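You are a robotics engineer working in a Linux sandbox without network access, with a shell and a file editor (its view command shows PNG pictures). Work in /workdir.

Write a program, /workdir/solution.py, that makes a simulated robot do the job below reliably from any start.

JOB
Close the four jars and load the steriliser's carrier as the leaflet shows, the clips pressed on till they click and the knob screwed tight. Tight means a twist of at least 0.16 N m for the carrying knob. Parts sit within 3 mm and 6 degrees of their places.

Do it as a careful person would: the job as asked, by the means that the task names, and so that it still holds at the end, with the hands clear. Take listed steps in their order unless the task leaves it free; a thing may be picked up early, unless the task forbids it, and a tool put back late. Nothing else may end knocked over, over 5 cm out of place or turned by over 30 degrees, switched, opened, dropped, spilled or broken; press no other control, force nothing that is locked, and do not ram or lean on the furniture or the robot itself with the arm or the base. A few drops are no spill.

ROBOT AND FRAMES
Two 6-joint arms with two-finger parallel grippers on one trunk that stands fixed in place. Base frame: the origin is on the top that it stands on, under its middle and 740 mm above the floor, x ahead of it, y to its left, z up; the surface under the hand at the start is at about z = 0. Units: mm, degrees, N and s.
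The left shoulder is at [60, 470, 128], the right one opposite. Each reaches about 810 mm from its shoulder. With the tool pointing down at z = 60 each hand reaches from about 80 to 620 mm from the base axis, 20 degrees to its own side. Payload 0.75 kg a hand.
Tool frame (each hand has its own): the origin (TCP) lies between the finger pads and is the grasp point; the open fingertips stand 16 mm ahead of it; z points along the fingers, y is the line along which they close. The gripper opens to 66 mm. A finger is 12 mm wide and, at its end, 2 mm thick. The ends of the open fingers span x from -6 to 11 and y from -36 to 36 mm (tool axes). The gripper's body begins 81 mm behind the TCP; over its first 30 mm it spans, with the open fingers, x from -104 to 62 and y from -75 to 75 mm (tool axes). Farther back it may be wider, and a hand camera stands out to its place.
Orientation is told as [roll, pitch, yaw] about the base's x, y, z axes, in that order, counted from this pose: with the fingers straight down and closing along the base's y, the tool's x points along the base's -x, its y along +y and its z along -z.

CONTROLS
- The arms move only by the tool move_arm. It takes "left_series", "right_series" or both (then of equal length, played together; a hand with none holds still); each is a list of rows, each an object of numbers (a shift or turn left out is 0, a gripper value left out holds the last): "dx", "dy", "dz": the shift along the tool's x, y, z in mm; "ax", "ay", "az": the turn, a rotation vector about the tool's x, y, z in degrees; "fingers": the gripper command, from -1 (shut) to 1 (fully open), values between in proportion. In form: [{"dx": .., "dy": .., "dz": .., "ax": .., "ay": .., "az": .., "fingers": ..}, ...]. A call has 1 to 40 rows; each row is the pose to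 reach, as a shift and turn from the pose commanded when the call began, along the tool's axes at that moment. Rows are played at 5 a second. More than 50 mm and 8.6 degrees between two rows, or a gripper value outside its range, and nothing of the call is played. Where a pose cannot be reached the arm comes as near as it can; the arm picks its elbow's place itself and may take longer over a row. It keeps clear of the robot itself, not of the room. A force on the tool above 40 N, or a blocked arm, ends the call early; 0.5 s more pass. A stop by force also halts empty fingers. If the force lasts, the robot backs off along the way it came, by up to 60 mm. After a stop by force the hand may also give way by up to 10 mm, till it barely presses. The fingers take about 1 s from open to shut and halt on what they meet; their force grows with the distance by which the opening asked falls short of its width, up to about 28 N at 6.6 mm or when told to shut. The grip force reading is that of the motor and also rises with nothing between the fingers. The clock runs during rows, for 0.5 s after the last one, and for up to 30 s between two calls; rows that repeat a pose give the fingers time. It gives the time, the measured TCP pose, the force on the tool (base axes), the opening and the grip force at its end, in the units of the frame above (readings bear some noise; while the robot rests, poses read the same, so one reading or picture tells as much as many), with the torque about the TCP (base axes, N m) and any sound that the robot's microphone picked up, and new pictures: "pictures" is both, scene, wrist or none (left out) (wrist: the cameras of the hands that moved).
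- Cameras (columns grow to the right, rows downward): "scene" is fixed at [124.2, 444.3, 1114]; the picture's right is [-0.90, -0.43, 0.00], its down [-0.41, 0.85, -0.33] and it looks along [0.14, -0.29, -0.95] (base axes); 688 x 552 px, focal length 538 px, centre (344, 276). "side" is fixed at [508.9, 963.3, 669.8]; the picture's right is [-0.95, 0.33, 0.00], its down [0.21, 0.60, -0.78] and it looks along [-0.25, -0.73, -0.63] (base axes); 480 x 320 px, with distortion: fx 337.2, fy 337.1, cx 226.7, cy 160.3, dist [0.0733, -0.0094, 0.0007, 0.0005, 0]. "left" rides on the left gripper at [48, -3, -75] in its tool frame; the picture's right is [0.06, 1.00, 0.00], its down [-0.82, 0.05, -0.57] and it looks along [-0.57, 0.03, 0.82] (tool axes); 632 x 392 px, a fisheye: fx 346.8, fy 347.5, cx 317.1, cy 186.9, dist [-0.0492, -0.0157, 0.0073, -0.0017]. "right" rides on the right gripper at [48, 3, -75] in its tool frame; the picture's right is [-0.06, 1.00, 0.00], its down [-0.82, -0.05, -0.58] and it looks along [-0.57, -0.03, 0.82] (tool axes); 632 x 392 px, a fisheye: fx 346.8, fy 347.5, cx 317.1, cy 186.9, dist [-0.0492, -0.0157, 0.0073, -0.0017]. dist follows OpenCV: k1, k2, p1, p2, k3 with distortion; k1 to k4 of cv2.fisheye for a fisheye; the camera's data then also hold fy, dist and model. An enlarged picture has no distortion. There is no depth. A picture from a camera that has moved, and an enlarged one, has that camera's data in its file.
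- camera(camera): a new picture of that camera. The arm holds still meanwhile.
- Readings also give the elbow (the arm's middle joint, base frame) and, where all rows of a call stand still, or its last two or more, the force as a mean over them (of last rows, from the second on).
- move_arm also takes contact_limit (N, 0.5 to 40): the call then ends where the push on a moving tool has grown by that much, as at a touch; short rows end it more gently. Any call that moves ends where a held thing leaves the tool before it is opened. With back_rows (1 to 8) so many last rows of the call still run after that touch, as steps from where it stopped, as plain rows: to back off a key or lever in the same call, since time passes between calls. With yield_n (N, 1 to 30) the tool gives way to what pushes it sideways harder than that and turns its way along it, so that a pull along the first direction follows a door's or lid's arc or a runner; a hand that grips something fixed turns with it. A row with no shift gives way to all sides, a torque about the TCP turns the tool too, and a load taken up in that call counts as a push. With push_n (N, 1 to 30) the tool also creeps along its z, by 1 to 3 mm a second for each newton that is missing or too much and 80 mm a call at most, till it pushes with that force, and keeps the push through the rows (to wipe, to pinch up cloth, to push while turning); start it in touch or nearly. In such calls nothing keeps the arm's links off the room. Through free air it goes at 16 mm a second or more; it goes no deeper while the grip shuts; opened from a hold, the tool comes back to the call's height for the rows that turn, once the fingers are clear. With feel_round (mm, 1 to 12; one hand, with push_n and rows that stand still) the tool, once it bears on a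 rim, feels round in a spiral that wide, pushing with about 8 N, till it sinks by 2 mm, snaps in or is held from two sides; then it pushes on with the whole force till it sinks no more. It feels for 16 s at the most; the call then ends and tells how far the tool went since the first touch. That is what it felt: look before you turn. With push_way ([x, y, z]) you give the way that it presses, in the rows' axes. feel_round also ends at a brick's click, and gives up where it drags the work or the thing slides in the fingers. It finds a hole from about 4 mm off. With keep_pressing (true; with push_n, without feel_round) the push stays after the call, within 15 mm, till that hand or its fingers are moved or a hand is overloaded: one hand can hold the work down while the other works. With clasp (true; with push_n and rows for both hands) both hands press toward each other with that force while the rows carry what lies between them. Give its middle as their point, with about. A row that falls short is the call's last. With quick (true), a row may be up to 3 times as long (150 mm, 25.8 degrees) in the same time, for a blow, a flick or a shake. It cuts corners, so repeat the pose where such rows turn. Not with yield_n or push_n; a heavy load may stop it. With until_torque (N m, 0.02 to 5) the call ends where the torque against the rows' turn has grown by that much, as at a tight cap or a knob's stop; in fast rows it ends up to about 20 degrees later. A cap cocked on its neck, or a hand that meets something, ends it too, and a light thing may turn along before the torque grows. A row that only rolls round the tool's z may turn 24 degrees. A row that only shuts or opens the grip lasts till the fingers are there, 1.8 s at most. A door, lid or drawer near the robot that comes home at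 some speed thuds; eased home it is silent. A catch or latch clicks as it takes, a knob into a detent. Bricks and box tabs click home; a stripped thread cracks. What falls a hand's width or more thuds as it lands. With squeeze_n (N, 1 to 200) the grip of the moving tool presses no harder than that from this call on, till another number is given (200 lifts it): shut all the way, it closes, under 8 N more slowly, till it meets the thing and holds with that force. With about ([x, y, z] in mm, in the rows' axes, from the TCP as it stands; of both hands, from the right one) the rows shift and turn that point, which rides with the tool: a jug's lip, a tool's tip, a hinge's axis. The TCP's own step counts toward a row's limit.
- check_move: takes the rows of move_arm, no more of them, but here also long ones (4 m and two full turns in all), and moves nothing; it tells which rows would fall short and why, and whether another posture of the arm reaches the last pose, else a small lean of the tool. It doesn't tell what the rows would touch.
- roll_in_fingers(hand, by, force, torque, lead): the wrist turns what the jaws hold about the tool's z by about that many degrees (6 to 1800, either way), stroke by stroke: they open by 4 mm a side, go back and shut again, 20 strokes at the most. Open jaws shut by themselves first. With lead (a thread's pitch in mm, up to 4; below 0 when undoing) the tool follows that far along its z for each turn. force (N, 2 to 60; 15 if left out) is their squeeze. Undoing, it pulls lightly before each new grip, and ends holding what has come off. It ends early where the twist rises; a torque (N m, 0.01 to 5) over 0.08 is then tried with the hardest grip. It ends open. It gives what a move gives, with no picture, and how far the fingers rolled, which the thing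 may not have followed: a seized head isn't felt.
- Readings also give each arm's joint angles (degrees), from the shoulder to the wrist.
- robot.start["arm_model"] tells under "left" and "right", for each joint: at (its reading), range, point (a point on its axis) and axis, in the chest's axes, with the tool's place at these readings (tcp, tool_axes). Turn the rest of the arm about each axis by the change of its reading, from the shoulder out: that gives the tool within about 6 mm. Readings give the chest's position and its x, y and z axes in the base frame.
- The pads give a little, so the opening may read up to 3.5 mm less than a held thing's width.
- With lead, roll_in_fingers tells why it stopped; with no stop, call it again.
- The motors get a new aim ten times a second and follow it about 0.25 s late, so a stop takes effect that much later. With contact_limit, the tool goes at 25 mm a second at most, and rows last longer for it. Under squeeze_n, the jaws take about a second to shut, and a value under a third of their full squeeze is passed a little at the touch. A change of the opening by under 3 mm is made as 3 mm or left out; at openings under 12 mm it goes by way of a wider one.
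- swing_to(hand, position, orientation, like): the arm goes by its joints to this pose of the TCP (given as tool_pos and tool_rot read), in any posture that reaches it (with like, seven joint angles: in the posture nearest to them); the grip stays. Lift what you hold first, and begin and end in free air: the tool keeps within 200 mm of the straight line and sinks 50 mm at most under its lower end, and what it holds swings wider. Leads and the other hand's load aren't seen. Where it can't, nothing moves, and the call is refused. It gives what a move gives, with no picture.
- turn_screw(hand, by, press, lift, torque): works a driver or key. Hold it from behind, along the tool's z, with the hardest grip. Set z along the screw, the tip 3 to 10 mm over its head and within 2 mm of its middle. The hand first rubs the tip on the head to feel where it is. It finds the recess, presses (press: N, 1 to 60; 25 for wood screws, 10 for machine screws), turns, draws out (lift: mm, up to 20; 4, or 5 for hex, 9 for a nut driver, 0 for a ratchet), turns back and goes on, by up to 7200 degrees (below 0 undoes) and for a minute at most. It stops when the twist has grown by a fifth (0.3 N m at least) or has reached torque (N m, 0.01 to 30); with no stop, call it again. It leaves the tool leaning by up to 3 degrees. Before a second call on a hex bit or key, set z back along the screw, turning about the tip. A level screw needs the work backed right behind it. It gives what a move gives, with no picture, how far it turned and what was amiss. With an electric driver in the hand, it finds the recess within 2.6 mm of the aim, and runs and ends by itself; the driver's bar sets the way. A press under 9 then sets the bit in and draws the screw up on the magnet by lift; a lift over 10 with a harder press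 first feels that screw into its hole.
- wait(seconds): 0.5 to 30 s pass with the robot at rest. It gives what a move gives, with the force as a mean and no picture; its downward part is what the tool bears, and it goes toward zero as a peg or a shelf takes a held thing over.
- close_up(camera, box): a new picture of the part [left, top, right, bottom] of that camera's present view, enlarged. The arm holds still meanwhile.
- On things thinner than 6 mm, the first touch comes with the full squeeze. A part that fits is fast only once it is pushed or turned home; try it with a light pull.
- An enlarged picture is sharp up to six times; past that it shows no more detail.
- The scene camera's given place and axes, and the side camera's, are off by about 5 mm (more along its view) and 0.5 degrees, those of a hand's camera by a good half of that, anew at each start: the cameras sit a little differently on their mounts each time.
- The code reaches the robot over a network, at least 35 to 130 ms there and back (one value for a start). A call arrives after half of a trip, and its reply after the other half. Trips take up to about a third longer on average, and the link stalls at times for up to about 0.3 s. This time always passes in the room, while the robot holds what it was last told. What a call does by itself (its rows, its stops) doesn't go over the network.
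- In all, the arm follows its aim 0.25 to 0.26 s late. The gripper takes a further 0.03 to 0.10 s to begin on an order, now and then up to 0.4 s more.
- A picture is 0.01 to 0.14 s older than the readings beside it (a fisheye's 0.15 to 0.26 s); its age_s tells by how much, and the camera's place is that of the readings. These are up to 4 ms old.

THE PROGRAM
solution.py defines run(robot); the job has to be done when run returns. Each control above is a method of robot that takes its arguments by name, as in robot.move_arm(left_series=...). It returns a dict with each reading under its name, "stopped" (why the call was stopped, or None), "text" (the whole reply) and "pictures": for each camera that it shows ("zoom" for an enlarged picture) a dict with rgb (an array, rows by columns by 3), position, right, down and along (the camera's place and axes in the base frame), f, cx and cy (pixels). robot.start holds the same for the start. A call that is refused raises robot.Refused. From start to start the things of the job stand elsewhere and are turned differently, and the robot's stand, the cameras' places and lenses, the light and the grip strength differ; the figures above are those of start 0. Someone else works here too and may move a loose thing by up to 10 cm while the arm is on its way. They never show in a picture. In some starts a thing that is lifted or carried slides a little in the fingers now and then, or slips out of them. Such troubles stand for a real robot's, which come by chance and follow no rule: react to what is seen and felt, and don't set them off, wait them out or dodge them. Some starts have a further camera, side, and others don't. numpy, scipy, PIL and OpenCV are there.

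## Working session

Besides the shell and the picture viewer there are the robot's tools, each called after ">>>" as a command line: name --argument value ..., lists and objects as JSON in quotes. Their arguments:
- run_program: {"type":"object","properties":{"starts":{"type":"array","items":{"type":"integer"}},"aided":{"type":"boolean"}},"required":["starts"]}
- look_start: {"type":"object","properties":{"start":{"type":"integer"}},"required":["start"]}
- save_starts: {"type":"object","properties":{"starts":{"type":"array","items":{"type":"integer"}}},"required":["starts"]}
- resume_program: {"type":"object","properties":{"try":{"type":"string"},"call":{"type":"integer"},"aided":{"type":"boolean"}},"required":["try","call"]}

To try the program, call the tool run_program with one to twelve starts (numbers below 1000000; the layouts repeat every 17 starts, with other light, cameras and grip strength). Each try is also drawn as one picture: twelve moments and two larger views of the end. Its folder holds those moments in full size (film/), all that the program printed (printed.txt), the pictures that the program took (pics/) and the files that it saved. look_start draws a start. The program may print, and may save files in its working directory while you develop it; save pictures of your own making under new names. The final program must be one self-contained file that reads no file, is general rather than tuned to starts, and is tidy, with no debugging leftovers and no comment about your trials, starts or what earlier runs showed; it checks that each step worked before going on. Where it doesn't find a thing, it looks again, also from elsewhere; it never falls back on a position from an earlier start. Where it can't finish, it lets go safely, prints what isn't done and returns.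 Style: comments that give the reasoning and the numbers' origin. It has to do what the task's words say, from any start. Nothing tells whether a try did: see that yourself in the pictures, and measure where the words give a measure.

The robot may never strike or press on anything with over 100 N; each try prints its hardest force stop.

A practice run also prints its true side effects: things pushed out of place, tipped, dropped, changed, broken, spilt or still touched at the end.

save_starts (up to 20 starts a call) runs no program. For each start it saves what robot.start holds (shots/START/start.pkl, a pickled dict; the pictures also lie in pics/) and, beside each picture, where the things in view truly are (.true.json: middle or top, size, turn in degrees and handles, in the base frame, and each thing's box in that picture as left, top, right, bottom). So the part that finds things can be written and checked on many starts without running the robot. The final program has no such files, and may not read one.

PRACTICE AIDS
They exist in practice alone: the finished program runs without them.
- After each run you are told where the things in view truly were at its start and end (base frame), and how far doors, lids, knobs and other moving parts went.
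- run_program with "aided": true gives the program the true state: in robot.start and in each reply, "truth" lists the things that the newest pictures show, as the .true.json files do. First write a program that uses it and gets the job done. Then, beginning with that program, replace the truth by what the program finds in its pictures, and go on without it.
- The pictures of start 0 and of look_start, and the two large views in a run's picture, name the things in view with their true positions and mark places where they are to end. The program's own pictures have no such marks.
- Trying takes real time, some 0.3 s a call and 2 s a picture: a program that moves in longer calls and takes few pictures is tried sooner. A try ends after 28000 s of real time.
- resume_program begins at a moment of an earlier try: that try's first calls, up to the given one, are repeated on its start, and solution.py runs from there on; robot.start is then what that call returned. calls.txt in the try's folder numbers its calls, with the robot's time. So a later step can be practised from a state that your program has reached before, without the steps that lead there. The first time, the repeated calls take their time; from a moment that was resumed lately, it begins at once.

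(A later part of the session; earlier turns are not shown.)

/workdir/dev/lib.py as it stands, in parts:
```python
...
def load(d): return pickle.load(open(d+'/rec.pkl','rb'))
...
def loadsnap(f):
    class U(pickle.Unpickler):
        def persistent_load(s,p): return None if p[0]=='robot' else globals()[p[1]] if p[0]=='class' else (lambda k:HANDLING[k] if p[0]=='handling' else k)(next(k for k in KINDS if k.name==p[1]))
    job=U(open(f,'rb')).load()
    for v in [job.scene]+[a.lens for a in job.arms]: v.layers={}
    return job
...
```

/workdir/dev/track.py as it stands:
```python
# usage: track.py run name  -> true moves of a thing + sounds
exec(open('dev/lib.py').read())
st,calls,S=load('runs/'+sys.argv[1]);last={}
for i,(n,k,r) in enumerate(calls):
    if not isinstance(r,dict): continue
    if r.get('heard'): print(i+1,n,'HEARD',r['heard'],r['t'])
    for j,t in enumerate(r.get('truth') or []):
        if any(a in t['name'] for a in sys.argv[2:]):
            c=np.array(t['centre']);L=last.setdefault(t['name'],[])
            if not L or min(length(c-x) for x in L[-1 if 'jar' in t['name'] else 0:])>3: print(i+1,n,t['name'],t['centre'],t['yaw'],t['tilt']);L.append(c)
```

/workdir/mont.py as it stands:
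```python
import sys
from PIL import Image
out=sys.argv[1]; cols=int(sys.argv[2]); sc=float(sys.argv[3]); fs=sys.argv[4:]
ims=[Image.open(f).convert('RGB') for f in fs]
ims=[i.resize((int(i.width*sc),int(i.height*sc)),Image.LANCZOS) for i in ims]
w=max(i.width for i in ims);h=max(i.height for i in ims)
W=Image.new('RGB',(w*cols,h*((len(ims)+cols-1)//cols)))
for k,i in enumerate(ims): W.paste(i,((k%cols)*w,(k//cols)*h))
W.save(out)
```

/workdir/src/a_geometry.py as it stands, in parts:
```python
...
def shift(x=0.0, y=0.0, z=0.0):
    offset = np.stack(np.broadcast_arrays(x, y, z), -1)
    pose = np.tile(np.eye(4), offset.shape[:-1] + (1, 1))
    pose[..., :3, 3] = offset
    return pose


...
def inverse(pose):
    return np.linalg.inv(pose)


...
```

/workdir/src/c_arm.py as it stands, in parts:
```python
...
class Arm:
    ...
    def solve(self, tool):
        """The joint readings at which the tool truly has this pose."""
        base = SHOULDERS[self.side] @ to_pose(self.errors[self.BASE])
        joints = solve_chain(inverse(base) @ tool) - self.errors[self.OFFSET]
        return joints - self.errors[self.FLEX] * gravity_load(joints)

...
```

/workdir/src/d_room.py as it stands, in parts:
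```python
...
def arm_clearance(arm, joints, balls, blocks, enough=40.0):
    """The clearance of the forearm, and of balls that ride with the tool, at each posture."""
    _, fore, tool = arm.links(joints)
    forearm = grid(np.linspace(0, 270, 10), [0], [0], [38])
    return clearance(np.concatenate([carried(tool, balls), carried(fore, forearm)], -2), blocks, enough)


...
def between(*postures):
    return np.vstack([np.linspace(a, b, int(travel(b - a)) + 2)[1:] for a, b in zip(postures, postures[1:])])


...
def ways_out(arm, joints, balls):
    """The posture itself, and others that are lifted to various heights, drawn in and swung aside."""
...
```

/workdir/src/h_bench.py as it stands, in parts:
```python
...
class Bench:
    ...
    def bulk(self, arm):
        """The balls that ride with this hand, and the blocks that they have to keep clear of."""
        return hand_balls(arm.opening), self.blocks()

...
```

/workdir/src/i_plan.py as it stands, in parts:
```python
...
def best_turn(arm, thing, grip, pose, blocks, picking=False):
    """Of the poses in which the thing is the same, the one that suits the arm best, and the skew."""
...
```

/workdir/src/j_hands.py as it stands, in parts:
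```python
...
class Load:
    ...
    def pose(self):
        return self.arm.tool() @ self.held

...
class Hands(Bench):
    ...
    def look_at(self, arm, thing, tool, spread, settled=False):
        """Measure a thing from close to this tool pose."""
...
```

View /workdir/runs/033_start107/film.png

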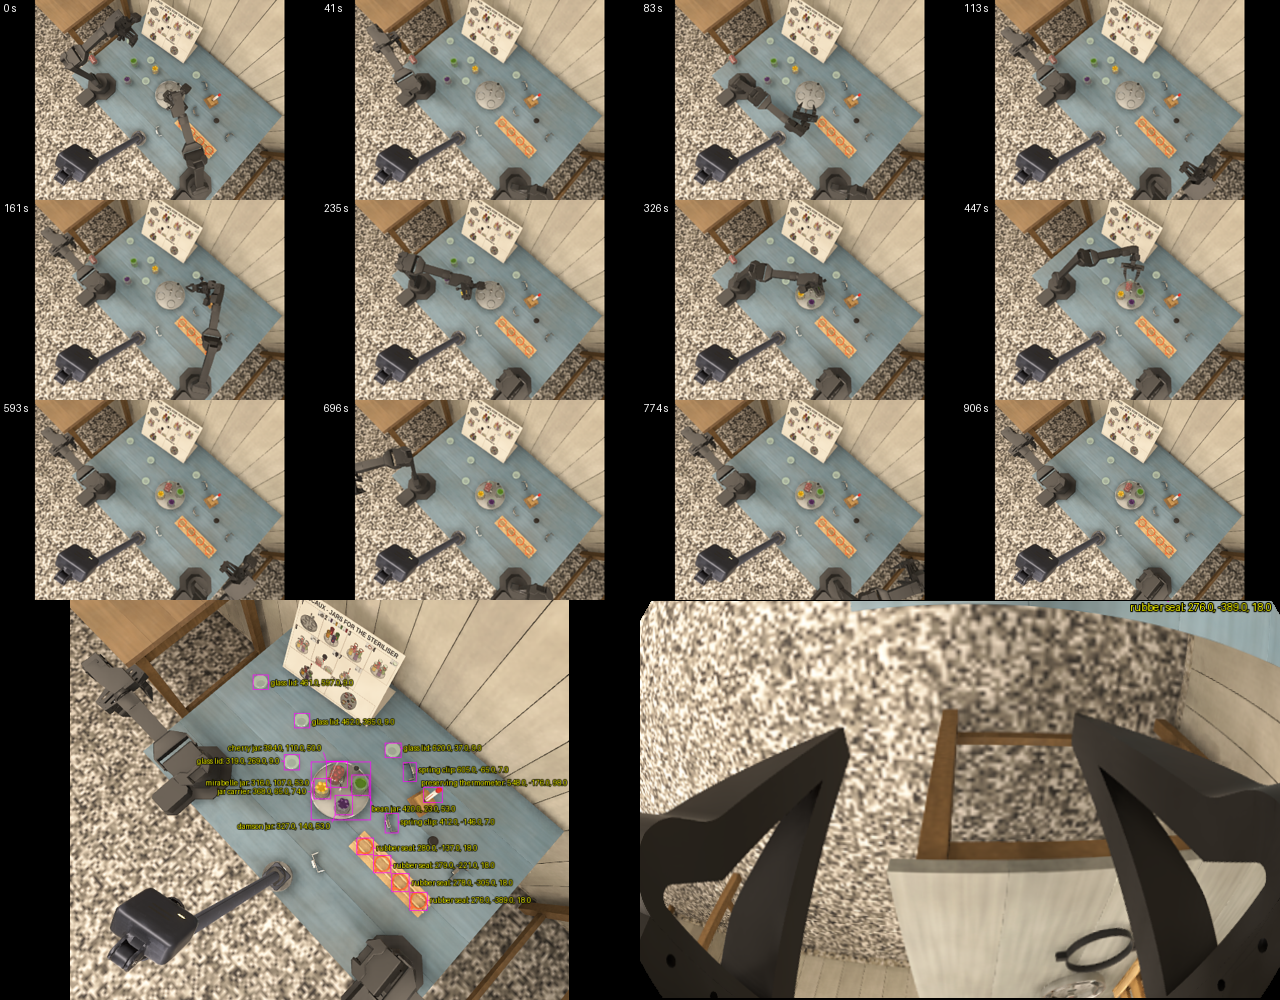

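```bash
cd /workdir; sed -n '/^\[[0-9]*\] cal miss/,$p' runs/033_start109/out.txt | grep -v -E "settle|  in |  down|  press|cal |found .* \[\]|look_around.*seal" | cut -c1-220 | head -120; python3 dev/track.py 033_start109 mirabelle | head -50
```

```text
[94] look_around [120. 600.   0.] ['lid']
[97]   found lid ['[201. 237.   9.] 0.73/0.89']
[97] look_around [120. 400.   0.] []
[97] carrier [402.84  35.45   0.    -0.    -0.   -92.35]
[97] leaflet [589.76 318.07  -0.     0.16  -0.19   6.32]
[97] stand [ 610.45 -117.14    0.     -0.17   -0.13   89.  ]
[97] seal [ 264.88 -425.54   16.     -0.13   -0.07  179.12]
[97] seal [ 266.12 -341.46   16.     -0.13   -0.03  179.1 ]
[97] seal [ 268.57 -173.29   16.     -0.14    0.01  179.13]
[97] seal [ 267.34 -257.34   16.     -0.16   -0.02  179.16]
[97] rack [ 266.31 -299.37    0.     -0.52    0.09  179.19]
[97] cherry jar [445.83 242.18   0.     0.15  -0.21   0.06]
[97] bean jar [437.33 345.22   0.    -0.07  -0.42 -12.24]
[97] mirabelle jar [462.01 521.97   0.    -0.1   -0.18  -0.94]
[97] damson jar [587.13  37.88   0.     0.16  -0.13   0.23]
[97] lid [339.81 312.56   0.    -0.04  -0.04  -0.23]
[97] lid [333.92 204.52   0.    -0.03  -0.01   0.69]
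[97] lid [181.31 147.03   0.    -0.04  -0.03   0.36]
[97] knob [ 488.84 -132.12    0.      0.05    0.08    1.33]
[97] thermometer [ 610.54 -117.09    6.     -0.01   -0.04    1.11]
[97] clip [167.16  46.54   7.    47.98 -95.19 -94.96]
[97] clip [ 683.94 -307.93    7.     79.22  -51.04  -50.9 ]
[97] clip [ 389.85 -187.93    7.     26.63  112.82  112.27]
[97] clip [ 525.37 -418.16    7.      8.11 -123.47 -123.09]
[97] lid [201.18 237.42   0.    -0.04  -0.01  -0.27]
[97] plan [('left', 0, 0, [358.0, 84.0])] 1.07
[101] measure mirabelle jar moved [-14.36 -13.9    0.31   0.14   0.31  -0.  ] score 0.17 seen 0.92
[103] measure mirabelle jar moved [ 28.13 -22.09  -0.37  -0.2    0.27   0.26] score 0.22 seen 0.75
[103] TROUBLE the mirabelle jar is not where it was ['  File "solution.py", line 1844, in look_at', '           ~~~~~~~~~~~~^^^^^^^^^^^^^^^^^^^^^^^^^^^^^', '    raise Lost(thing)']
[106]   found mirabelle jar ['[508. 489.  39.] 0.90/0.75']
[106] look_around [461.78 522.11   0.  ] []
[106] plan [('left', 1, 10, [358.0, 84.0])] 1.11
[110] measure mirabelle jar moved [-1.05  2.12  0.59  0.5   0.38  0.05] score 0.96 seen 1.00
[115] measure mirabelle jar moved [ 0.01 -0.26 -0.04 -0.09 -0.04 -0.01] score 0.95 seen 1.00
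[118] gripped 55.0 32.5 skew 0 off [-1.1  -0.46 -2.13  0.17 -0.23 -0.27]
[120] in hand mirabelle jar [-0.26  2.35 -0.74 -0.91 -0.11 -0.9 ] score 0.96 0.96 seen 0.74 open 55.0 [-0.03  2.64 -0.76 -0.72  0.05 -3.39]
[124] measure carrier moved [-0.08 -0.44 -0.02 -0.07  0.01 -0.04] score 0.89 seen 0.70
[127] in hand mirabelle jar [ 0.12  0.15 -0.03 -0.11  0.1  -0.04] score 0.85 0.86 seen 0.75 open 55.0 [ 0.83  0.48 -0.11 -0.44  0.65  0.25]
[136] measure mirabelle jar moved [ 0.19  0.25 -0.03 -0.11 -0.03 -0.74] score 0.84 seen 1.00
[136] LET GO mirabelle jar [-0.   -0.11  0.31] -0.792501305914584 0.111757646179002
[136]    truth mirabelle jar [364.0, 61.0, 53.0] -131.0 0 [12.0, 93.0]
[136] PLACED mirabelle jar [-0.   -0.11  0.31] -0.792501305914584 0.111757646179002 t 263.1
[136]    truth mirabelle jar [364.0, 61.0, 53.0] -131.0 0 [12.0, 93.0]
[136] plan [('left', 2, 10, [451.0, 80.0])] 1.14
[140] measure cherry jar moved [ 0.1  -0.94  0.39 -0.13  0.21 -0.53] score 0.92 seen 1.00
[145] measure cherry jar moved [ 0.14  0.19  0.3   0.01  0.03 -0.49] score 0.92 seen 1.00
[148] gripped 56.3 32.8 skew 0 off [-0.18  0.05 -0.55  0.22 -0.37 -0.26]
[150] in hand cherry jar [-0.13 -0.03 -0.14  0.07 -0.13 -0.53] score 0.89 0.89 seen 0.74 open 56.3 [-0.09 -0.05 -0.17  0.04 -0.1  -0.78]
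[154] measure carrier moved [ 0.18  0.13 -0.29  0.06 -0.01 -0.08] score 0.92 seen 0.37
[157] in hand cherry jar [-0.09  0.05  0.06 -0.05 -0.05  0.  ] score 0.87 0.88 seen 0.74 open 56.3 [-0.01  0.06  0.01 -0.14  0.01 -0.52]
[168] measure cherry jar moved [ 0.22  0.42 -0.29  0.06  0.21  0.07] score 0.89 seen 1.00
[168] LET GO cherry jar [-0.15  0.43  0.37] 0.12912347708107585 0.062339976384458304
[168]    truth cherry jar [458.0, 59.0, 53.0] -95.0 0 [12.0, 93.0]
[168] PLACED cherry jar [-0.15  0.43  0.37] 0.12912347708107585 0.062339976384458304 t 297.4
[168]    truth cherry jar [458.0, 59.0, 53.0] -95.0 0 [12.0, 93.0]
[168] plan [('left', 3, 20, [448.0, -13.0])] 1.6
[172] measure bean jar moved [ 0.28 -0.75  0.47  0.09  0.13  0.01] score 0.96 seen 1.00
[179] measure bean jar moved [-0.06 -0.32  0.05  0.    0.05 -0.  ] score 0.97 seen 1.00
[182] gripped 56.3 33.3 skew 0 off [-0.28  0.39  0.92  0.16  0.05 -0.06]
[184] in hand bean jar [ 0.12 -0.   -0.13 -0.06  0.08 -0.35] score 0.98 0.97 seen 0.76 open 56.3 [ 0.38  0.11 -0.08 -0.22  0.3  -0.18]
[185] TROUBLE no free way for the left arm ['  File "solution.py", line 1330, in go_by_joints', '           ~~~~~^^^^^^^^^^^^^^^^^^^^^^^^^^^^^^^', '    raise Trouble(f"no free way for the {arm.side} arm")']
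[189] in hand bean jar [ 0.18 -0.03  0.    0.03  0.14  0.01] score 0.97 0.98 seen 0.76 open 56.3 [ 0.36 -0.03  0.04  0.03  0.29  0.02]
[200] plan [('left', 8, 40, [354.0, -10.0])] 1.97
[204] measure damson jar moved [ 0.18 -0.65  0.4  -0.2   0.17 -0.02] score 0.76 seen 0.74
[209] measure damson jar moved [ 0.3  -0.33  0.05 -0.21 -0.21 -0.13] score 0.72 seen 0.80
[212] gripped 56.3 32.3 skew 0 off [ 0.37  0.55 -0.51  0.27 -0.03  0.38]
[214] in hand damson jar [-0.29 -0.33 -0.07  0.03 -0.16  0.22] score 0.69 0.75 seen 0.60 open 56.3 [-1.49 -0.16  1.11 -0.15 -2.77  0.4 ]
[219] measure carrier moved [-0.04  0.19  0.08 -0.07  0.02  0.01] score 0.86 seen 0.27
[222] in hand damson jar [-0.26  0.36  0.5  -0.51 -0.61  0.37] score 0.57 0.63 seen 0.60 open 56.3 WIDE !
[233] measure damson jar moved [-0.29  0.31  0.06  0.17  0.35  0.05] score 0.70 seen 0.68
[233] LET GO damson jar [0.07 0.28 0.97] -0.3327931244441231 0.02688486601394598
[233]    truth damson jar [361.0, -32.0, 53.0] 152.0 0 [12.0, 93.0]
[233] PLACED damson jar [0.07 0.28 0.97] -0.3327931244441231 0.02688486601394598 t 372.6
[233]    truth damson jar [361.0, -32.0, 53.0] 152.0 0 [12.0, 93.0]
[233] plan [('left', 3, 20, [448.0, -13.0])] 1.6
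[237] measure bean jar moved [-0.   -0.2  -0.07 -0.01  0.11 -0.01] score 0.97 seen 1.00
[244] measure bean jar moved [-0.34 -0.14 -0.04 -0.01  0.02 -0.  ] score 0.97 seen 1.00
[249] gripped 56.3 33.0 skew 0 off [-0.46 -0.45  0.63  0.1   0.28 -0.18]
[251] in hand bean jar [ 0.15  0.64  0.01 -0.02  0.04 -0.14] score 0.97 0.96 seen 0.76 open 56.3 [ 0.25  0.77  0.02 -0.11  0.11 -0.21]
[252] TROUBLE no free way for the left arm ['  File "solution.py", line 1330, in go_by_joints', '           ~~~~~^^^^^^^^^^^^^^^^^^^^^^^^^^^^^^^', '    raise Trouble(f"no free way for the {arm.side} arm")']
[256] in hand bean jar [ 0.07  0.   -0.01 -0.01  0.06 -0.  ] score 0.97 0.97 seen 0.76 open 56.3 [ 0.15  0.01  0.   -0.01  0.13 -0.  ]
[263] plan [('left', 4, 20, [448.0, -13.0])] 1.98
[267] measure bean jar moved [-1.2   2.53 -1.28  0.37  1.22  0.47] score 0.61 seen 1.00
[272] measure bean jar moved [-0.67 -0.7   0.35 -0.3   0.18  0.66] score 0.65 seen 1.00
[275] gripped 55.0 32.4 skew 0 off [-0.15  0.15 -0.37 -0.11  0.09 -0.14]
[277] in hand bean jar [-0.35  0.04 -0.5  -0.1  -0.29  0.64] score 0.59 0.61 seen 0.71 open 55.0 [ 2.37 -0.86 -2.78  0.78  1.09 -0.29]
[278] TROUBLE no free way for the left arm ['  File "solution.py", line 1330, in go_by_joints', '           ~~~~~^^^^^^^^^^^^^^^^^^^^^^^^^^^^^^^', '    raise Trouble(f"no free way for the {arm.side} arm")']
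[282] in hand bean jar [ 1.5  -0.43 -1.25  0.45  0.78 -0.31] score 0.63 0.72 seen 0.71 open 55.0 WIDE !
[289] plan [('left', 3, 20, [448.0, -13.0])] 2.01
[293] measure bean jar moved [-0.57 -0.97 -0.15  0.06 -0.11 -0.02] score 0.96 seen 1.00
[298] measure bean jar moved [ 0.1   0.14  0.22 -0.03 -0.07 -0.01] score 0.98 seen 1.00
[301] gripped 55.7 32.5 skew 0 off [-0.28  0.5   0.28 -0.25 -0.02  0.01]
[303] in hand bean jar [-0.19 -0.47 -0.41 -0.01 -0.21 -0.01] score 0.97 0.97 seen 0.75 open 55.7 [-0.56 -0.68 -0.49  0.11 -0.52  0.18]
[304] TROUBLE no free way for the left arm ['  File "solution.py", line 1330, in go_by_joints', '           ~~~~~^^^^^^^^^^^^^^^^^^^^^^^^^^^^^^^', '    raise Trouble(f"no free way for the {arm.side} arm")']
[308] in hand bean jar [-0.21 -0.01 -0.04  0.01 -0.17  0.01] score 0.97 0.97 seen 0.75 open 55.7 [-0.45 -0.15 -0.09  0.11 -0.38  0.09]
[313] plan [('left', 5, 30, [448.0, -13.0])] 2.2
[317] measure bean jar moved [-0.29  0.14 -0.13 -0.3  -0.01  0.02] score 0.96 seen 1.00
[322] measure bean jar moved [ 0.    0.08 -0.07 -0.03  0.    0.02] score 0.87 seen 1.00
[325] gripped 55.7 32.9 skew 0 off [ 0.06 -0.35  0.82 -0.29  0.11 -0.1 ]
[327] in hand bean jar [ 0.39  0.3  -0.14  0.01  0.03  0.07] score 0.97 0.97 seen 0.76 open 55.7 [ 0.48  0.03 -0.11  0.18  0.11  0.22]
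[333] measure carrier moved [ 0.08 -0.19 -0.08  0.06 -0.07  0.12] score 0.90 seen 0.28
[336] in hand bean jar [ 0.11  0.01 -0.57 -0.02 -0.02 -0.02] score 0.90 0.90 seen 0.75 open 54.7 [ 1.22 -0.07  0.06  0.03  1.04  0.04]
[349] measure bean jar moved [-0.14 -0.16 -0.19 -0.08  0.23 -0.02] score 0.95 seen 1.00
[349] LET GO bean jar [0.34 1.27 0.45] -0.023343640952376177 0.4309111812556632
[349]    truth bean jar [456.0, -35.0, 53.0] 12.0 0 [12.0, 93.0]
[349] PLACED bean jar [0.34 1.27 0.45] -0.023343640952376177 0.4309111812556632 t 508.8
[349]    truth bean jar [456.0, -35.0, 53.0] 12.0 0 [12.0, 93.0]
[349] plan [('right', 65, 0, [355.0, -9.0])] 1.73
[358] measure seal moved [ 0.23  0.35 -0.62 -0.24 -0.27 -0.06] score 0.94 seen 0.99
[363] measure seal moved [-0.38 -0.61  0.37  0.03 -0.04 -0.13] score 0.98 seen 0.57
[366] gripped 4.5 32.9 skew 0 off [ 0.68 -0.63 -1.2   0.18  0.04 -0.23]
[368] in hand seal [-1.27  0.28 -0.18 -0.1  -0.08  2.38] score 0.99 0.99 seen 0.40 open 4.5 [-1.27  0.27 -0.25 -0.04 -0.19  1.56]
[373] measure damson jar moved [ 0.01  0.15 -0.75  0.03  0.19  0.29] score 0.89 seen 0.74
[376] in hand seal [ 0.06 -0.02 -0.07 -0.02  0.2  -0.02] score 0.98 0.99 seen 0.40 open 4.5 [ 0.1  -0.06 -0.17  0.05  0.47 -0.01]
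[386] measure seal moved [ 0.23 -0.07 -3.7  -1.37  1.06 -0.7 ] score 0.95 seen 1.00
[386] LET GO seal [ 0.82 -0.56  0.71] -0.8295737983481217 1.4022541573325136
[386]    truth rubber seal [366.0, -28.0, 92.0] 42.0 1 [90.0, 95.0]
[397] measure seal moved [-0.56  0.03  0.06  0.93 -0.9  -0.09] score 0.96 seen 1.00
[397] PRESSED [ 0.43 -0.16  0.77] -0.9174519263518164 0.11385901173860903
[397]    truth rubber seal [366.0, -29.0, 92.0] 42.0 0 [90.0, 94.0]
1 swing_to mirabelle jar [465.0, 499.0, 41.0] -134.0 0
99 move_arm mirabelle jar [510.0, 469.0, 41.0] -137.0 0
121 move_arm mirabelle jar [510.0, 470.0, 61.0] -137.0 1
122 move_arm mirabelle jar [275.0, 134.0, 89.0] -131.0 1
125 move_arm mirabelle jar [364.0, 61.0, 73.0] -131.0 1
128 swing_to mirabelle jar [366.0, 63.0, 78.0] -130.0 0
129 swing_to mirabelle jar [364.0, 61.0, 69.0] -131.0 0
130 swing_to mirabelle jar [363.0, 62.0, 58.0] -131.0 0
131 swing_to mirabelle jar [364.0, 61.0, 53.0] -131.0 0
564 move_arm mirabelle jar [367.0, 64.0, 54.0] -130.0 3
565 move_arm mirabelle jar [362.0, 52.0, 68.0] -136.0 18
566 move_arm mirabelle jar [343.0, 25.0, 83.0] -133.0 18
569 wait mirabelle jar [323.0, 22.0, 58.0] -132.0 28
570 close_up mirabelle jar [300.0, 38.0, 47.0] -121.0 94
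571 move_arm mirabelle jar [103.0, -326.0, 27.0] 83.0 87
```

View /workdir/runs/033_start109/film.png

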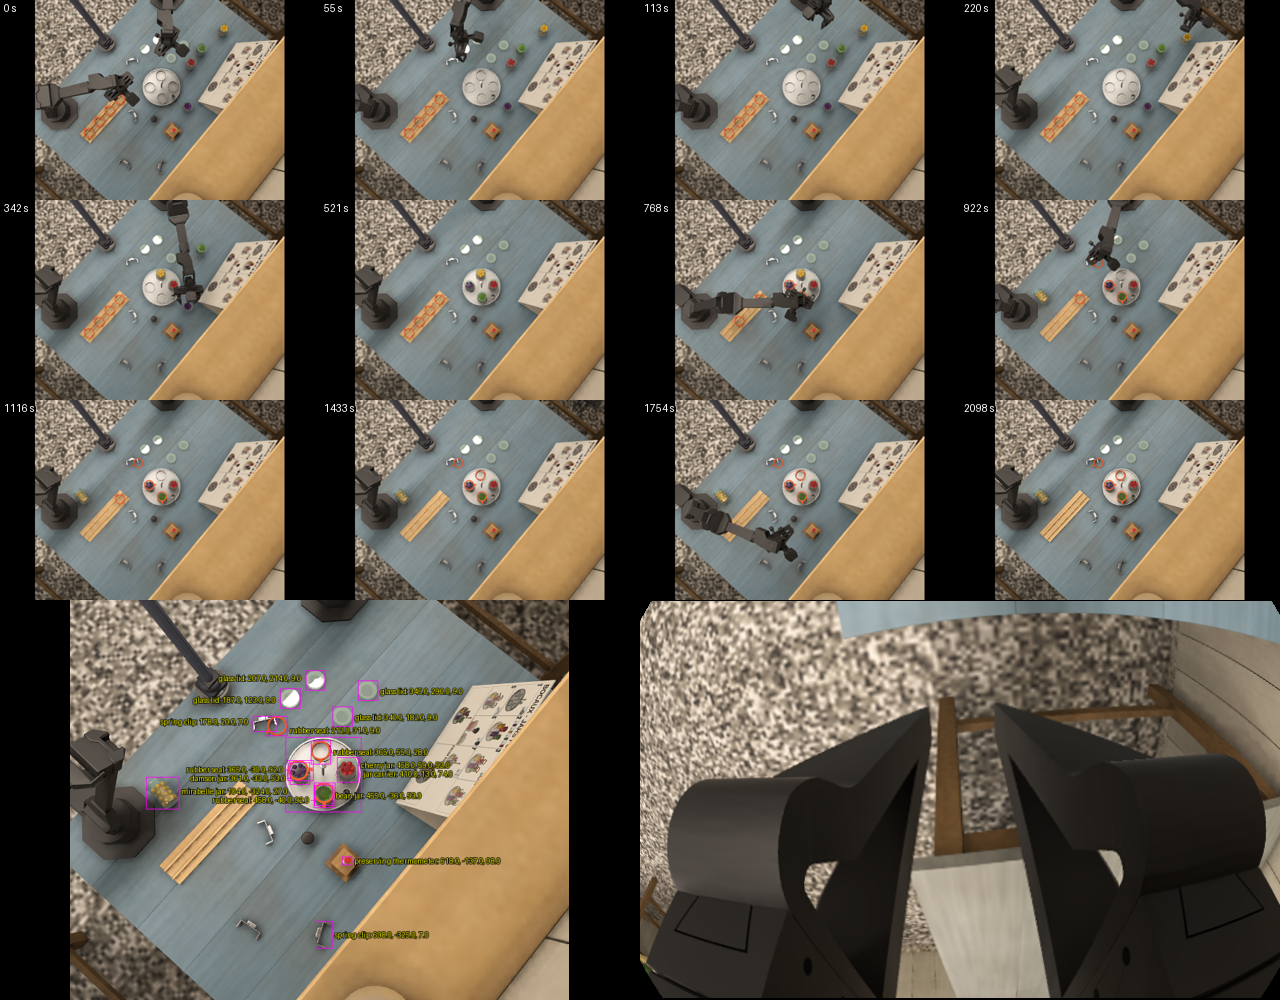

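```bash
cd /workdir; awk -F'[][]' '$2>=500 && $2<=760' runs/033_start109/out.txt | grep -v -E "found .* \[\]|look_around.*seal" | cut -c1-200 | head -90; python3 dev/track.py 033_start109 seal | awk '$1>500 && $1<620'; ls runs/033_start109/v05[3-9]*
```

```text
[502]   settle [-0.44  0.48 -0.63]
[503]   press [0.44 1.65 1.17] [4.0, 4.9, 11.2] None None
[504]   press [0.56 1.53 0.87] [5.4, 5.2, 19.9] None None
[505]   press [0.78 1.55 0.89] [6.2, 7.1, 29.2] None None
[509] measure seal moved [-0.92  0.16  0.1  -0.41 -0.85 -0.17] score 0.96 seen 1.00
[509] PRESSED [-1.06 -1.03  0.85] 3.7951806747792602 0.13544915236597027
[509]    truth rubber seal [459.0, -39.0, 92.0] -43.0 0 [90.0, 94.0]
[513]   settle [-0.24 -0.12  0.05]
[520] measure seal moved [ 0.65 -0.77 -0.22  0.08  0.22 -0.86] score 0.97 seen 1.00
[524]   settle [0.77 0.05 1.45]
[526]   settle [ 0.23 -0.43  0.67]
[527]   press [ 0.38 -0.51  0.99] [16.4, 14.8, 2.6] None None
[528]   press [ 0.29 -0.66  0.96] [2.2, 1.3, 3.8] None None
[529]   press [ 0.18 -0.86  0.96] [5.3, 5.6, 12.8] None None
[534] measure seal moved [-0.88  0.55  0.2  -0.09 -0.21 -0.35] score 0.97 seen 1.00
[534] PRESSED [-1.08 -1.3   0.82] -1.207962980467471 0.13913204755244535
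[534]    truth rubber seal [458.0, -40.0, 92.0] -48.0 0 [90.0, 94.0]
[534] PLACED seal [-1.08 -1.3   0.82] -1.207962980467471 0.13913204755244535 t 785.3
[534]    truth rubber seal [458.0, -40.0, 92.0] -48.0 0 [90.0, 94.0]
[534] plan [('right', 111, 15, [358.0, 84.0])] 1.93
[538] measure seal moved [-2.07  2.94 -0.36 -0.11  0.52 -0.8 ] score 0.96 seen 0.79
[541]   settle [ 0.35 -0.55  0.1 ]
[543] measure seal moved [-0.24 -0.22  0.12 -0.01  0.02 -0.05] score 0.97 seen 0.75
[544]   in 8 [1.62 0.17 0.88]
[545]   in 0 [-0.25 -0.96 -0.31]
[546] gripped 3.8 32.9 skew 0 off [-1.09  0.19 -1.49 -0.19 -0.29 -0.12]
[548] in hand seal [ 0.95 -0.72  0.17  0.08  0.06  1.27] score 0.41 0.47 seen 0.60 open 3.8 [ 1.35 -1.01 -1.52  4.11 -0.55  2.36]
[553] measure mirabelle jar moved [-0.74  0.53 -0.11 -0.07  0.04  0.13] score 0.82 seen 0.70
[556] in hand seal [  0.9   -0.85  -5.4    3.64 -12.27   0.09] score 0.40 0.67 seen 0.58 open 3.8 WIDE !
[558]   settle [ 1.07 -1.45 -0.75]
[560]   settle [-0.84  0.8   1.45]
[562]   settle [0.11 0.41 0.36]
[563]   down 1.0 [1.6  0.91 5.52] [2.8, 9.8, 12.1] None None
[568] measure seal moved [ 2.96 -4.88 -1.96  0.01  0.   -2.53] score 0.01 seen 0.93
[570] measure seal moved [10.84 -2.82  2.14  0.11  0.    6.29] score 0.07 seen 1.00
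[570] TROUBLE the seal is not where it was ['  File "solution.py", line 1844, in look_at', '           ~~~~~~~~~~~~^^^^^^^^^^^^^^^^^^^^^^^^^^^^^', '    raise Lost(thing)']
[578]   found seal ['[210.  59.  17.] 0.38/0.60']
[595]   found seal ['[209.  53.  17.] 0.38/0.84']
[595] plan [('left', 0, 0, [357.0, 84.0])] 1.22
[601] measure seal moved [-0.63  0.58 -2.37  0.24  0.3  -3.49] score 0.36 seen 1.00
[603] measure seal moved [ -0.67   0.61  -2.29   0.38   0.28 -15.51] score 0.34 seen 0.91
[603] TROUBLE the seal is not where it was ['  File "solution.py", line 1844, in look_at', '           ~~~~~~~~~~~~^^^^^^^^^^^^^^^^^^^^^^^^^^^^^', '    raise Lost(thing)']
[606]   found seal ['[206.  54.  17.] 0.45/0.89']
[606] look_around [209.27  52.93   0.  ] []
[606] plan [('left', 0, 0, [357.0, 84.0])] 1.62
[610] measure seal moved [ 1.77 -0.36 -2.3   0.26  0.4  -3.58] score 0.34 seen 1.00
[612] measure seal moved [-0.42  2.57 -5.57  0.23 -0.81  1.12] score 0.32 seen 1.00
[612] TROUBLE the seal is not where it was ['  File "solution.py", line 1844, in look_at', '           ~~~~~~~~~~~~^^^^^^^^^^^^^^^^^^^^^^^^^^^^^', '    raise Lost(thing)']
[615]   found seal ['[205.  55.  17.] 0.40/0.81']
[615] look_around [206.46  53.87   0.  ] []
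[615] plan [('left', 30, 0, [357.0, 84.0])] 1.69
[619] measure seal moved [ 2.75 -1.23 -2.86 -0.08  0.44 -7.14] score 0.34 seen 0.95
[621] measure seal moved [ 2.69 -1.29 -2.91  0.27  0.26 -6.92] score 0.35 seen 0.95
[621] TROUBLE the seal is not where it was ['  File "solution.py", line 1844, in look_at', '           ~~~~~~~~~~~~^^^^^^^^^^^^^^^^^^^^^^^^^^^^^', '    raise Lost(thing)']
[640]   found seal ['[209.  53.  17.] 0.38/0.84']
[681]   found seal ['[203.  57.  17.] 0.37/0.72']
[691]   found seal ['[202.  46.  17.] 0.36/0.69']
[730]   found seal ['[210.  44.  17.] 0.36/0.69']
[739]   found seal ['[210.  61.  17.] 0.38/0.59']
[746] plan [('right', 76, 15, [357.0, 84.0])] 1.93
[751] measure seal moved [-0.58  3.71 -1.06  0.22 -0.08 -0.86] score 0.95 seen 0.95
[754]   settle [-0.11 -0.51 -0.38]
[756] measure seal moved [-0.06 -0.81  0.45 -0.04 -0.05 -0.21] score 0.98 seen 0.55
[757]   in 8 [0.21 1.04 0.95]
[758]   in 0 [-0.26 -0.1   0.08]
[759] gripped 4.5 33.0 skew 0 off [ 0.16 -0.54 -0.41 -0.1  -0.12 -0.06]
515 swing_to rubber seal [458.0, -40.0, 92.0] -48.0 0
546 move_arm rubber seal [268.0, -361.0, 23.0] 179.0 19
549 move_arm rubber seal [268.0, -361.0, 37.0] 180.0 19
550 move_arm rubber seal [342.0, -209.0, 162.0] -94.0 23
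551 move_arm rubber seal [355.0, 26.0, 157.0] -45.0 19
554 move_arm rubber seal [368.0, 56.0, 110.0] -44.0 19
557 swing_to rubber seal [364.0, 58.0, 109.0] -42.0 12
558 swing_to rubber seal [369.0, 54.0, 97.0] -43.0 12
560 swing_to rubber seal [367.0, 56.0, 100.0] -43.0 12
563 swing_to rubber seal [369.0, 57.0, 96.0] -43.0 12
564 move_arm rubber seal [373.0, 60.0, 94.0] -43.0 4
566 move_arm rubber seal [345.0, 32.0, 122.0] -44.0 16
569 wait rubber seal [313.0, 30.0, 97.0] -45.0 26
570 close_up rubber seal [264.0, 57.0, 51.0] -131.0 92
571 move_arm rubber seal [212.0, 31.0, 9.0] -109.0 164
runs/033_start109/v0534_063.jpg
runs/033_start109/v0538_064.jpg
runs/033_start109/v0543_065.jpg
runs/033_start109/v0548_066.jpg
runs/033_start109/v0553_067.jpg
runs/033_start109/v0556_068.jpg
runs/033_start109/v0568_069.jpg
runs/033_start109/v0570_070.jpg
```

```bash
cd /workdir; grep -E "TROUBLE|plan|LET GO|WIDE !|CLIP|PRESSED|PULL|KNOB|TIGHT|tighten|found" runs/033_start114/out.txt | cut -c1-170 | sed -n 12,120p
```

```text
[23]   found clip ['[ 546. -302.    7.] 0.38/0.82', '[ 116. -126.    7.] 0.42/0.79', '[614.  -5.   7.] 0.37/0.76', '[ 437. -231.    7.] 0.33/0.74']
[89] plan [('left', 0, 0, [391.0, 77.0])] 1.07
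[115] in hand bean jar [-0.47 -1.26  0.15  1.08 -0.4  -0.8 ] score 0.56 0.62 seen 0.75 open 54.7 WIDE !
[126] LET GO bean jar [ 0.03 -1.5   0.65] 1.114660642084175 0.08607281508522574
[126] plan [('left', 0, 0, [298.0, 79.0])] 1.07
[159] LET GO cherry jar [ 0.88 -0.86  0.63] 1.6580892990637324 0.17055217928719696
[159] plan [('left', 0, 0, [296.0, -15.0])] 1.07
[191] LET GO mirabelle jar [-1.02 -0.81  0.09] 1.5276209255091828 1.1994066976821627
[191] plan [('left', 2, 10, [389.0, -16.0])] 1.2
[225] LET GO damson jar [ 0.46 -0.66  0.97] -0.5689868784896248 0.36337722966039365
[225] plan [('right', 0, 0, [295.0, -15.0])] 1.28
[264] LET GO seal [0.69 0.44 1.98] -0.6952608783907976 0.06657948221852587
[277] PRESSED [-0.73 -0.71  0.8 ] -0.14491238652121297 0.5488081755257989
[277] plan [('right', 35, 0, [390.0, -17.0])] 1.73
[306] LET GO seal [ 0.45 -1.59  0.35] 0.1717677515959224 1.0072013097768424
[320] PRESSED [0.43 0.18 0.6 ] -0.04497627186501063 0.22567834107844378
[320] plan [('right', 12, 15, [298.0, 78.0])] 1.87
[334] in hand seal [-2.2   1.46 -1.51  2.03  1.35 -1.6 ] score 0.91 0.98 seen 0.41 open 4.5 WIDE !
[341] in hand seal [ 1.34 -0.08  1.38 -1.85  2.79  3.21] score 0.57 0.83 seen 0.42 open 3.8 WIDE !
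[351] LET GO seal [ 1.38 -0.89  0.97] 1.0342063094362572 1.730661636138748
[364] PRESSED [ 0.83 -0.72  0.44] 1.3321699892718186 0.21230330568081063
[364] plan [('right', 103, 30, [391.0, 76.0])] 2.34
[394] LET GO seal [ 2.17 -0.42  1.81] 1.1907658415186404 0.40635763716825063
[407] PRESSED [ 1.37 -0.22  0.24] 0.9396451793197684 0.6024259843580234
[407] plan [('right', 4, 20, [390.0, -16.0])] 1.56
[440] LET GO lid [ 1.28 -0.76  0.35] -0.3609106272340341 0.13564881360180042
[440] plan [('left', 0, 0, [392.0, 77.0])] 1.08
[476] LET GO lid [-0.36 -0.58  0.74] -0.9542270469926519 0.08951283094291067
[476] plan [('left', 0, 0, [295.0, -15.0])] 1.11
[508] LET GO lid [ 0.16 -0.08  0.62] -0.8885803324772752 0.04027654918873572
[508] plan [('left', 0, 0, [298.0, 79.0])] 1.11
[542] LET GO lid [0.44 0.32 0.58] -0.4675036611588652 0.06304918900233952
[542] plan [('right', 4, 45, [296.0, -17.0])] 2.68
[580] LET GO clip [0.77 1.31 1.73] 0.28032035843142467 0.3688285729430916
[582] CLIP [ 0.53 -0.55  1.73] 0.28032035843142467 0.3688285729430916
[595] plan [('right', 15, 0, [113.0, -195.0]), ('left', 4, 45, [393.0, 77.0])] 3.76
[618] plan [('left', 4, 45, [393.0, 77.0])] 2.58
[655] LET GO clip [-1.68 -0.29  1.7 ] 0.24744632466837402 0.3526973652780505
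[657] CLIP [-1.17  0.46  1.7 ] 0.24744632466837402 0.3526973652780505
[665] plan [('left', 28, 45, [433.0, 355.0]), ('left', 4, 45, [299.0, 78.0])] 4.86
[682] in hand clip [-0.04 -0.59  0.02  1.37  0.34  0.42] score 0.70 0.82 seen 0.51 open 10.9 WIDE !
[694] plan [('left', 4, 45, [299.0, 78.0])] 2.61
[729] LET GO clip [-1.01 -0.35  1.54] 0.5722754739627618 0.27625516419848656
[731] CLIP [ 0.66 -0.46  1.54] 0.5722754739627618 0.27625516419848656
[740] plan [('right', 22, 0, [510.0, -434.0]), ('right', 4, 45, [391.0, -16.0])] 3.62
[750] TROUBLE the clip is not where it was ['  File "solution.py", line 1844, in look_at', '           ~~~~~~~~~~~~^^^^^^^^^^^^^^^^^^^^^^^^^^^^^', '    raise Lost(thing)'
[753]   found clip ['[ 527. -393.    7.] 0.38/0.79']
[753] plan [('right', 15, 0, [510.0, -446.0]), ('right', 4, 45, [391.0, -16.0])] 3.64
[767] in hand clip [-1.4   0.5   2.36 -2.62 -7.05  0.13] score 0.67 0.77 seen 0.60 open 10.9 WIDE !
[780] plan [('right', 4, 45, [391.0, -16.0])] 2.54
[812] LET GO clip [-0.83 -0.28  1.91] -3.2837642517424683 0.7147955025962752
[814] CLIP [-0.2  -0.72  1.91] -3.2837642517424683 0.7147955025962752
[814] TROUBLE the clip sits askew ['  File "solution.py", line 2120, in fill', '    ~~~~~~~~~~~~~~~^^^^^^^^^^^^^^^^^^^^^^^^', '    raise Trouble("the clip sits askew")']
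[814] plan [('right', 10, 15, [390.0, -16.0])] 1.25
[852] LET GO clip [-1.12  0.7   4.3 ] -0.06441080051294534 0.7357391039640041
[854] CLIP [-0.72 -0.15  4.3 ] -0.06441080051294534 0.7357391039640041
[865] plan [('right', 14, 15, [344.0, 31.0])] 1.97
[880] in hand knob [ 0.18 -1.43 -1.15  4.69  0.33 -3.57] score 0.59 0.87 seen 0.58 open 33.6 WIDE !
[897] PULL -0.24559464565669487 [-9.8, -14.6, -12.4] 31.4
[907] KNOB left 0.0 -150 150 [-0.42  0.02  8.5 ]
[987]   tighten 0.2 0.2 None None
[988]   tighten 0.1 0.35 None None
[989]   tighten 0.9 0.36 None None
[990]   tighten 2.1 0.36 None None
[991]   tighten 3.0 0.36 None None
[992]   tighten 3.8 0.32 None None
[993]   tighten 4.8 0.32 None None
[994]   tighten 5.7 0.37 None None
[995]   tighten 6.7 0.45 None None
[998] TIGHT True 8 [342.84  31.04 136.13] t 1445.7
[1001] TIGHT [342.16  31.17 135.51]
[1001] plan [('right', 3, 45, [345.0, 119.0])] 1.7
[1022] in hand thermometer [ 0.11 -0.01 -0.08  0.3   0.07 -0.76] score 0.61 0.94 seen 0.59 open 12.5 WIDE !
[1054] LET GO thermometer [-0.1  -0.51 -0.51] 0.8608534737426652 0.32779780795250224
```

```bash
cd /workdir; cd runs/033_start109; python3 ../../mont.py /tmp/m.png 3 0.7 v0543_065.jpg v0548_066.jpg v0553_067.jpg v0556_068.jpg v0568_069.jpg $(ls v0601*)
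```

```text
(no output)
```

View /tmp/m.png

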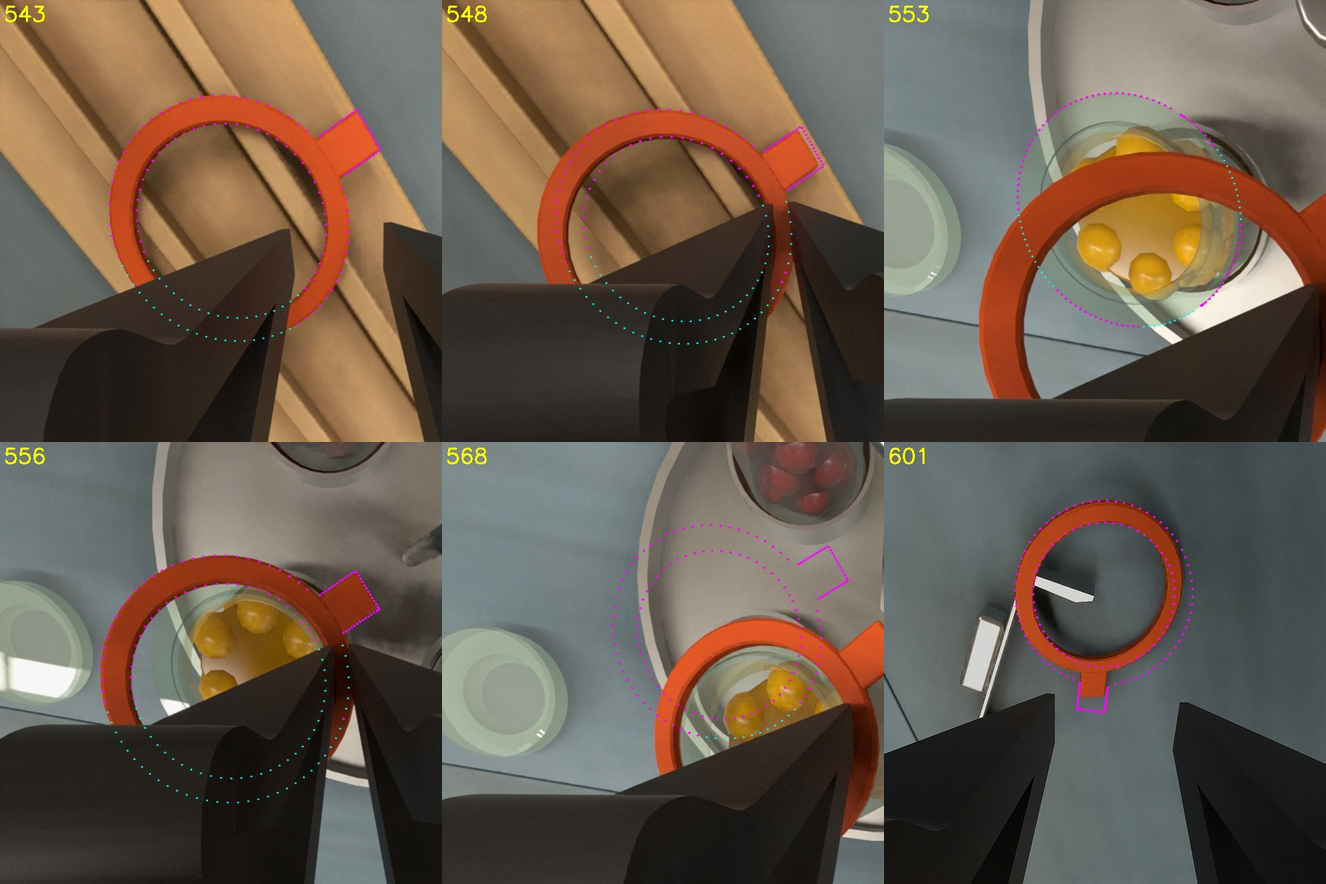

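```bash
cd /workdir
cat > /tmp/r1.py <<'EOF'
exec(open('dev/lib.py').read())
j=loadsnap('runs/033_start109/s0185.snap')
arm=j.load.arm;load=j.load
print(arm.joints)
seat=[s for s in j.steps[0] if s.kind is load.thing.kind][0]
blocks=j.blocks(load.thing)
place,_=best_turn(arm,load.thing,load.grip,seat.pose(j.carrier),blocks)
tool=shift(0,0,24)@place@inverse(load.held)
print(arm.solve(tool))
class Stop(Exception):pass
def fake(arm,post): 
    global goal;goal=post;raise Stop
j.go_by_joints=fake
try:j.look_at(arm,j.carrier,tool,3,True)
except Stop:pass
print(goal)
balls,blocks=j.bulk(arm)
ends=np.array([arm.joints,goal])
print(arm_clearance(arm,ends,balls,blocks))
for e in ends:
    for w in ways_out(arm,e,balls)[::3]:
        p=np.linspace(e,w,8);print(w.round(),arm.tool(w)[:3,3].round(),arm_clearance(arm,p,balls,blocks).round())
print(arm_clearance(arm,between(*ends),balls,blocks).round())
EOF
python3 /tmp/r1.py; for r in 103 107 114; do python3 - <<EOF
exec(open('dev/lib.py').read())
st,calls,S=load('runs/033_start$r')
for i,(n,k,r) in enumerate(calls):
    if isinstance(r,dict) and 'left the tool' in (r.get('stopped') or ''):
        side='left' if 'left_series' in k else 'right'
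        print($r,i+1,[(c[0],c[2].get('t'),np.round(c[2][side+'_tool_pos']).tolist(),c[2][side+'_grip_width']) for c in calls[i-2:i+1] if 't' in c[2]])
EOF
done
```

```text
[-20.3   26.21  79.18  -2.12  92.3   -3.89]
[-55.18  51.13  32.16   8.18  76.21 161.01]
[-54.5   45.63  40.9    8.07  72.91 161.26]
[20.75 15.29]
[-20.  26.  79.  -2.  92.  -4.] [442. 343. 103.] [21. 21. 21. 21. 21. 21. 21. 21.]
[-12.  24.  66.  -2. 108.  -5.] [460. 397. 192.] [21. 33. 40. 40. 40. 40. 40. 40.]
[-13.   5.  93.  -2. 100.  -5.] [370. 412. 192.] [21. 36. 40. 40. 40. 40. 40. 40.]
[-12.  26.  50.  -3. 120.  -5.] [466. 396. 255.] [21. 40. 40. 40. 40. 40. 40. 40.]
[-13.   5.  81.  -3. 112.  -6.] [370. 412. 257.] [21. 40. 40. 40. 40. 40. 40. 40.]
[-12.  33.  28.  -4. 120.  -7.] [513. 382. 295.] [21. 40. 40. 40. 40. 40. 40. 40.]
[-13.   7.  69.  -3. 120.  -6.] [377. 410. 304.] [21. 40. 40. 40. 40. 40. 40. 40.]
[-13.  25.  28.  -4. 120.  -8.] [488. 383. 351.] [21. 40. 40. 40. 40. 40. 40. 40.]
[-13.  12.  50.  -4. 120.  -7.] [421. 398. 351.] [21. 40. 40. 40. 40. 40. 40. 40.]
[-54.  46.  41.   8.  73. 161.] [441.   4. 124.] [15. 15. 15. 15. 15. 15. 15. 15.]
[-46.  54.  26.   8.  93. 164.] [485.  84. 109.] [ 15.   4.  -6. -15. -27. -30. -30. -27.]
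[-47.   8.  89.   9.  63. 159.] [394. 173. 192.] [ 15.   3. -17.  -5.   5.  12.  29.  40.]
[-47.  47.  26.   8. 100. 165.] [466. 102. 176.] [ 15.   5.  -9. -23. -16. -11.  -7.   0.]
[-47.   8.  77.   8.  75. 161.] [394. 173. 257.] [15.  2.  1. 10. 27. 40. 40. 40.]
[-47.  41.  26.   8. 106. 165.] [447. 121. 230.] [ 15.   5. -13.  -3.  10.  24.  39.  40.]
[-47.  10.  65.   8.  85. 162.] [394. 173. 307.] [15.  2.  3. 12. 36. 40. 40. 40.]
[-47.  35.  26.   9. 113. 166.] [418. 149. 290.] [15.  2.  2. 13. 28. 40. 40. 40.]
[-47.  16.  45.   8.  99. 164.] [394. 173. 362.] [15.  3.  5. 20. 40. 40. 40. 40.]
[ 19.  18.  17.  16.  16.  15.  15.  15.  15.  15.  16.  16.  17.  17.  10.   6.  -1. -12. -22. -29. -23. -20. -27. -25. -14.  -3.   6.  15.]
103 153 [('move_arm', 282.2, [483.0, 411.0, 104.0], 55.6), ('move_arm', 285.2, [370.0, 246.0, 195.0], 0.0)]
103 430 [('move_arm', 659.0, [268.0, -464.0, 47.0], 4.5), ('move_arm', 662.9, [223.0, -123.0, 230.0], 0.0)]
103 598 [('move_arm', 875.1, [183.0, 271.0, 40.0], 55.6), ('move_arm', 877.5, [168.0, 198.0, 153.0], 0.0)]
107 110 [('wait', 207.3, [426.0, 269.0, 80.0], 55.2), ('move_arm', 209.8, [425.0, 270.0, 103.0], 0.0)]
```

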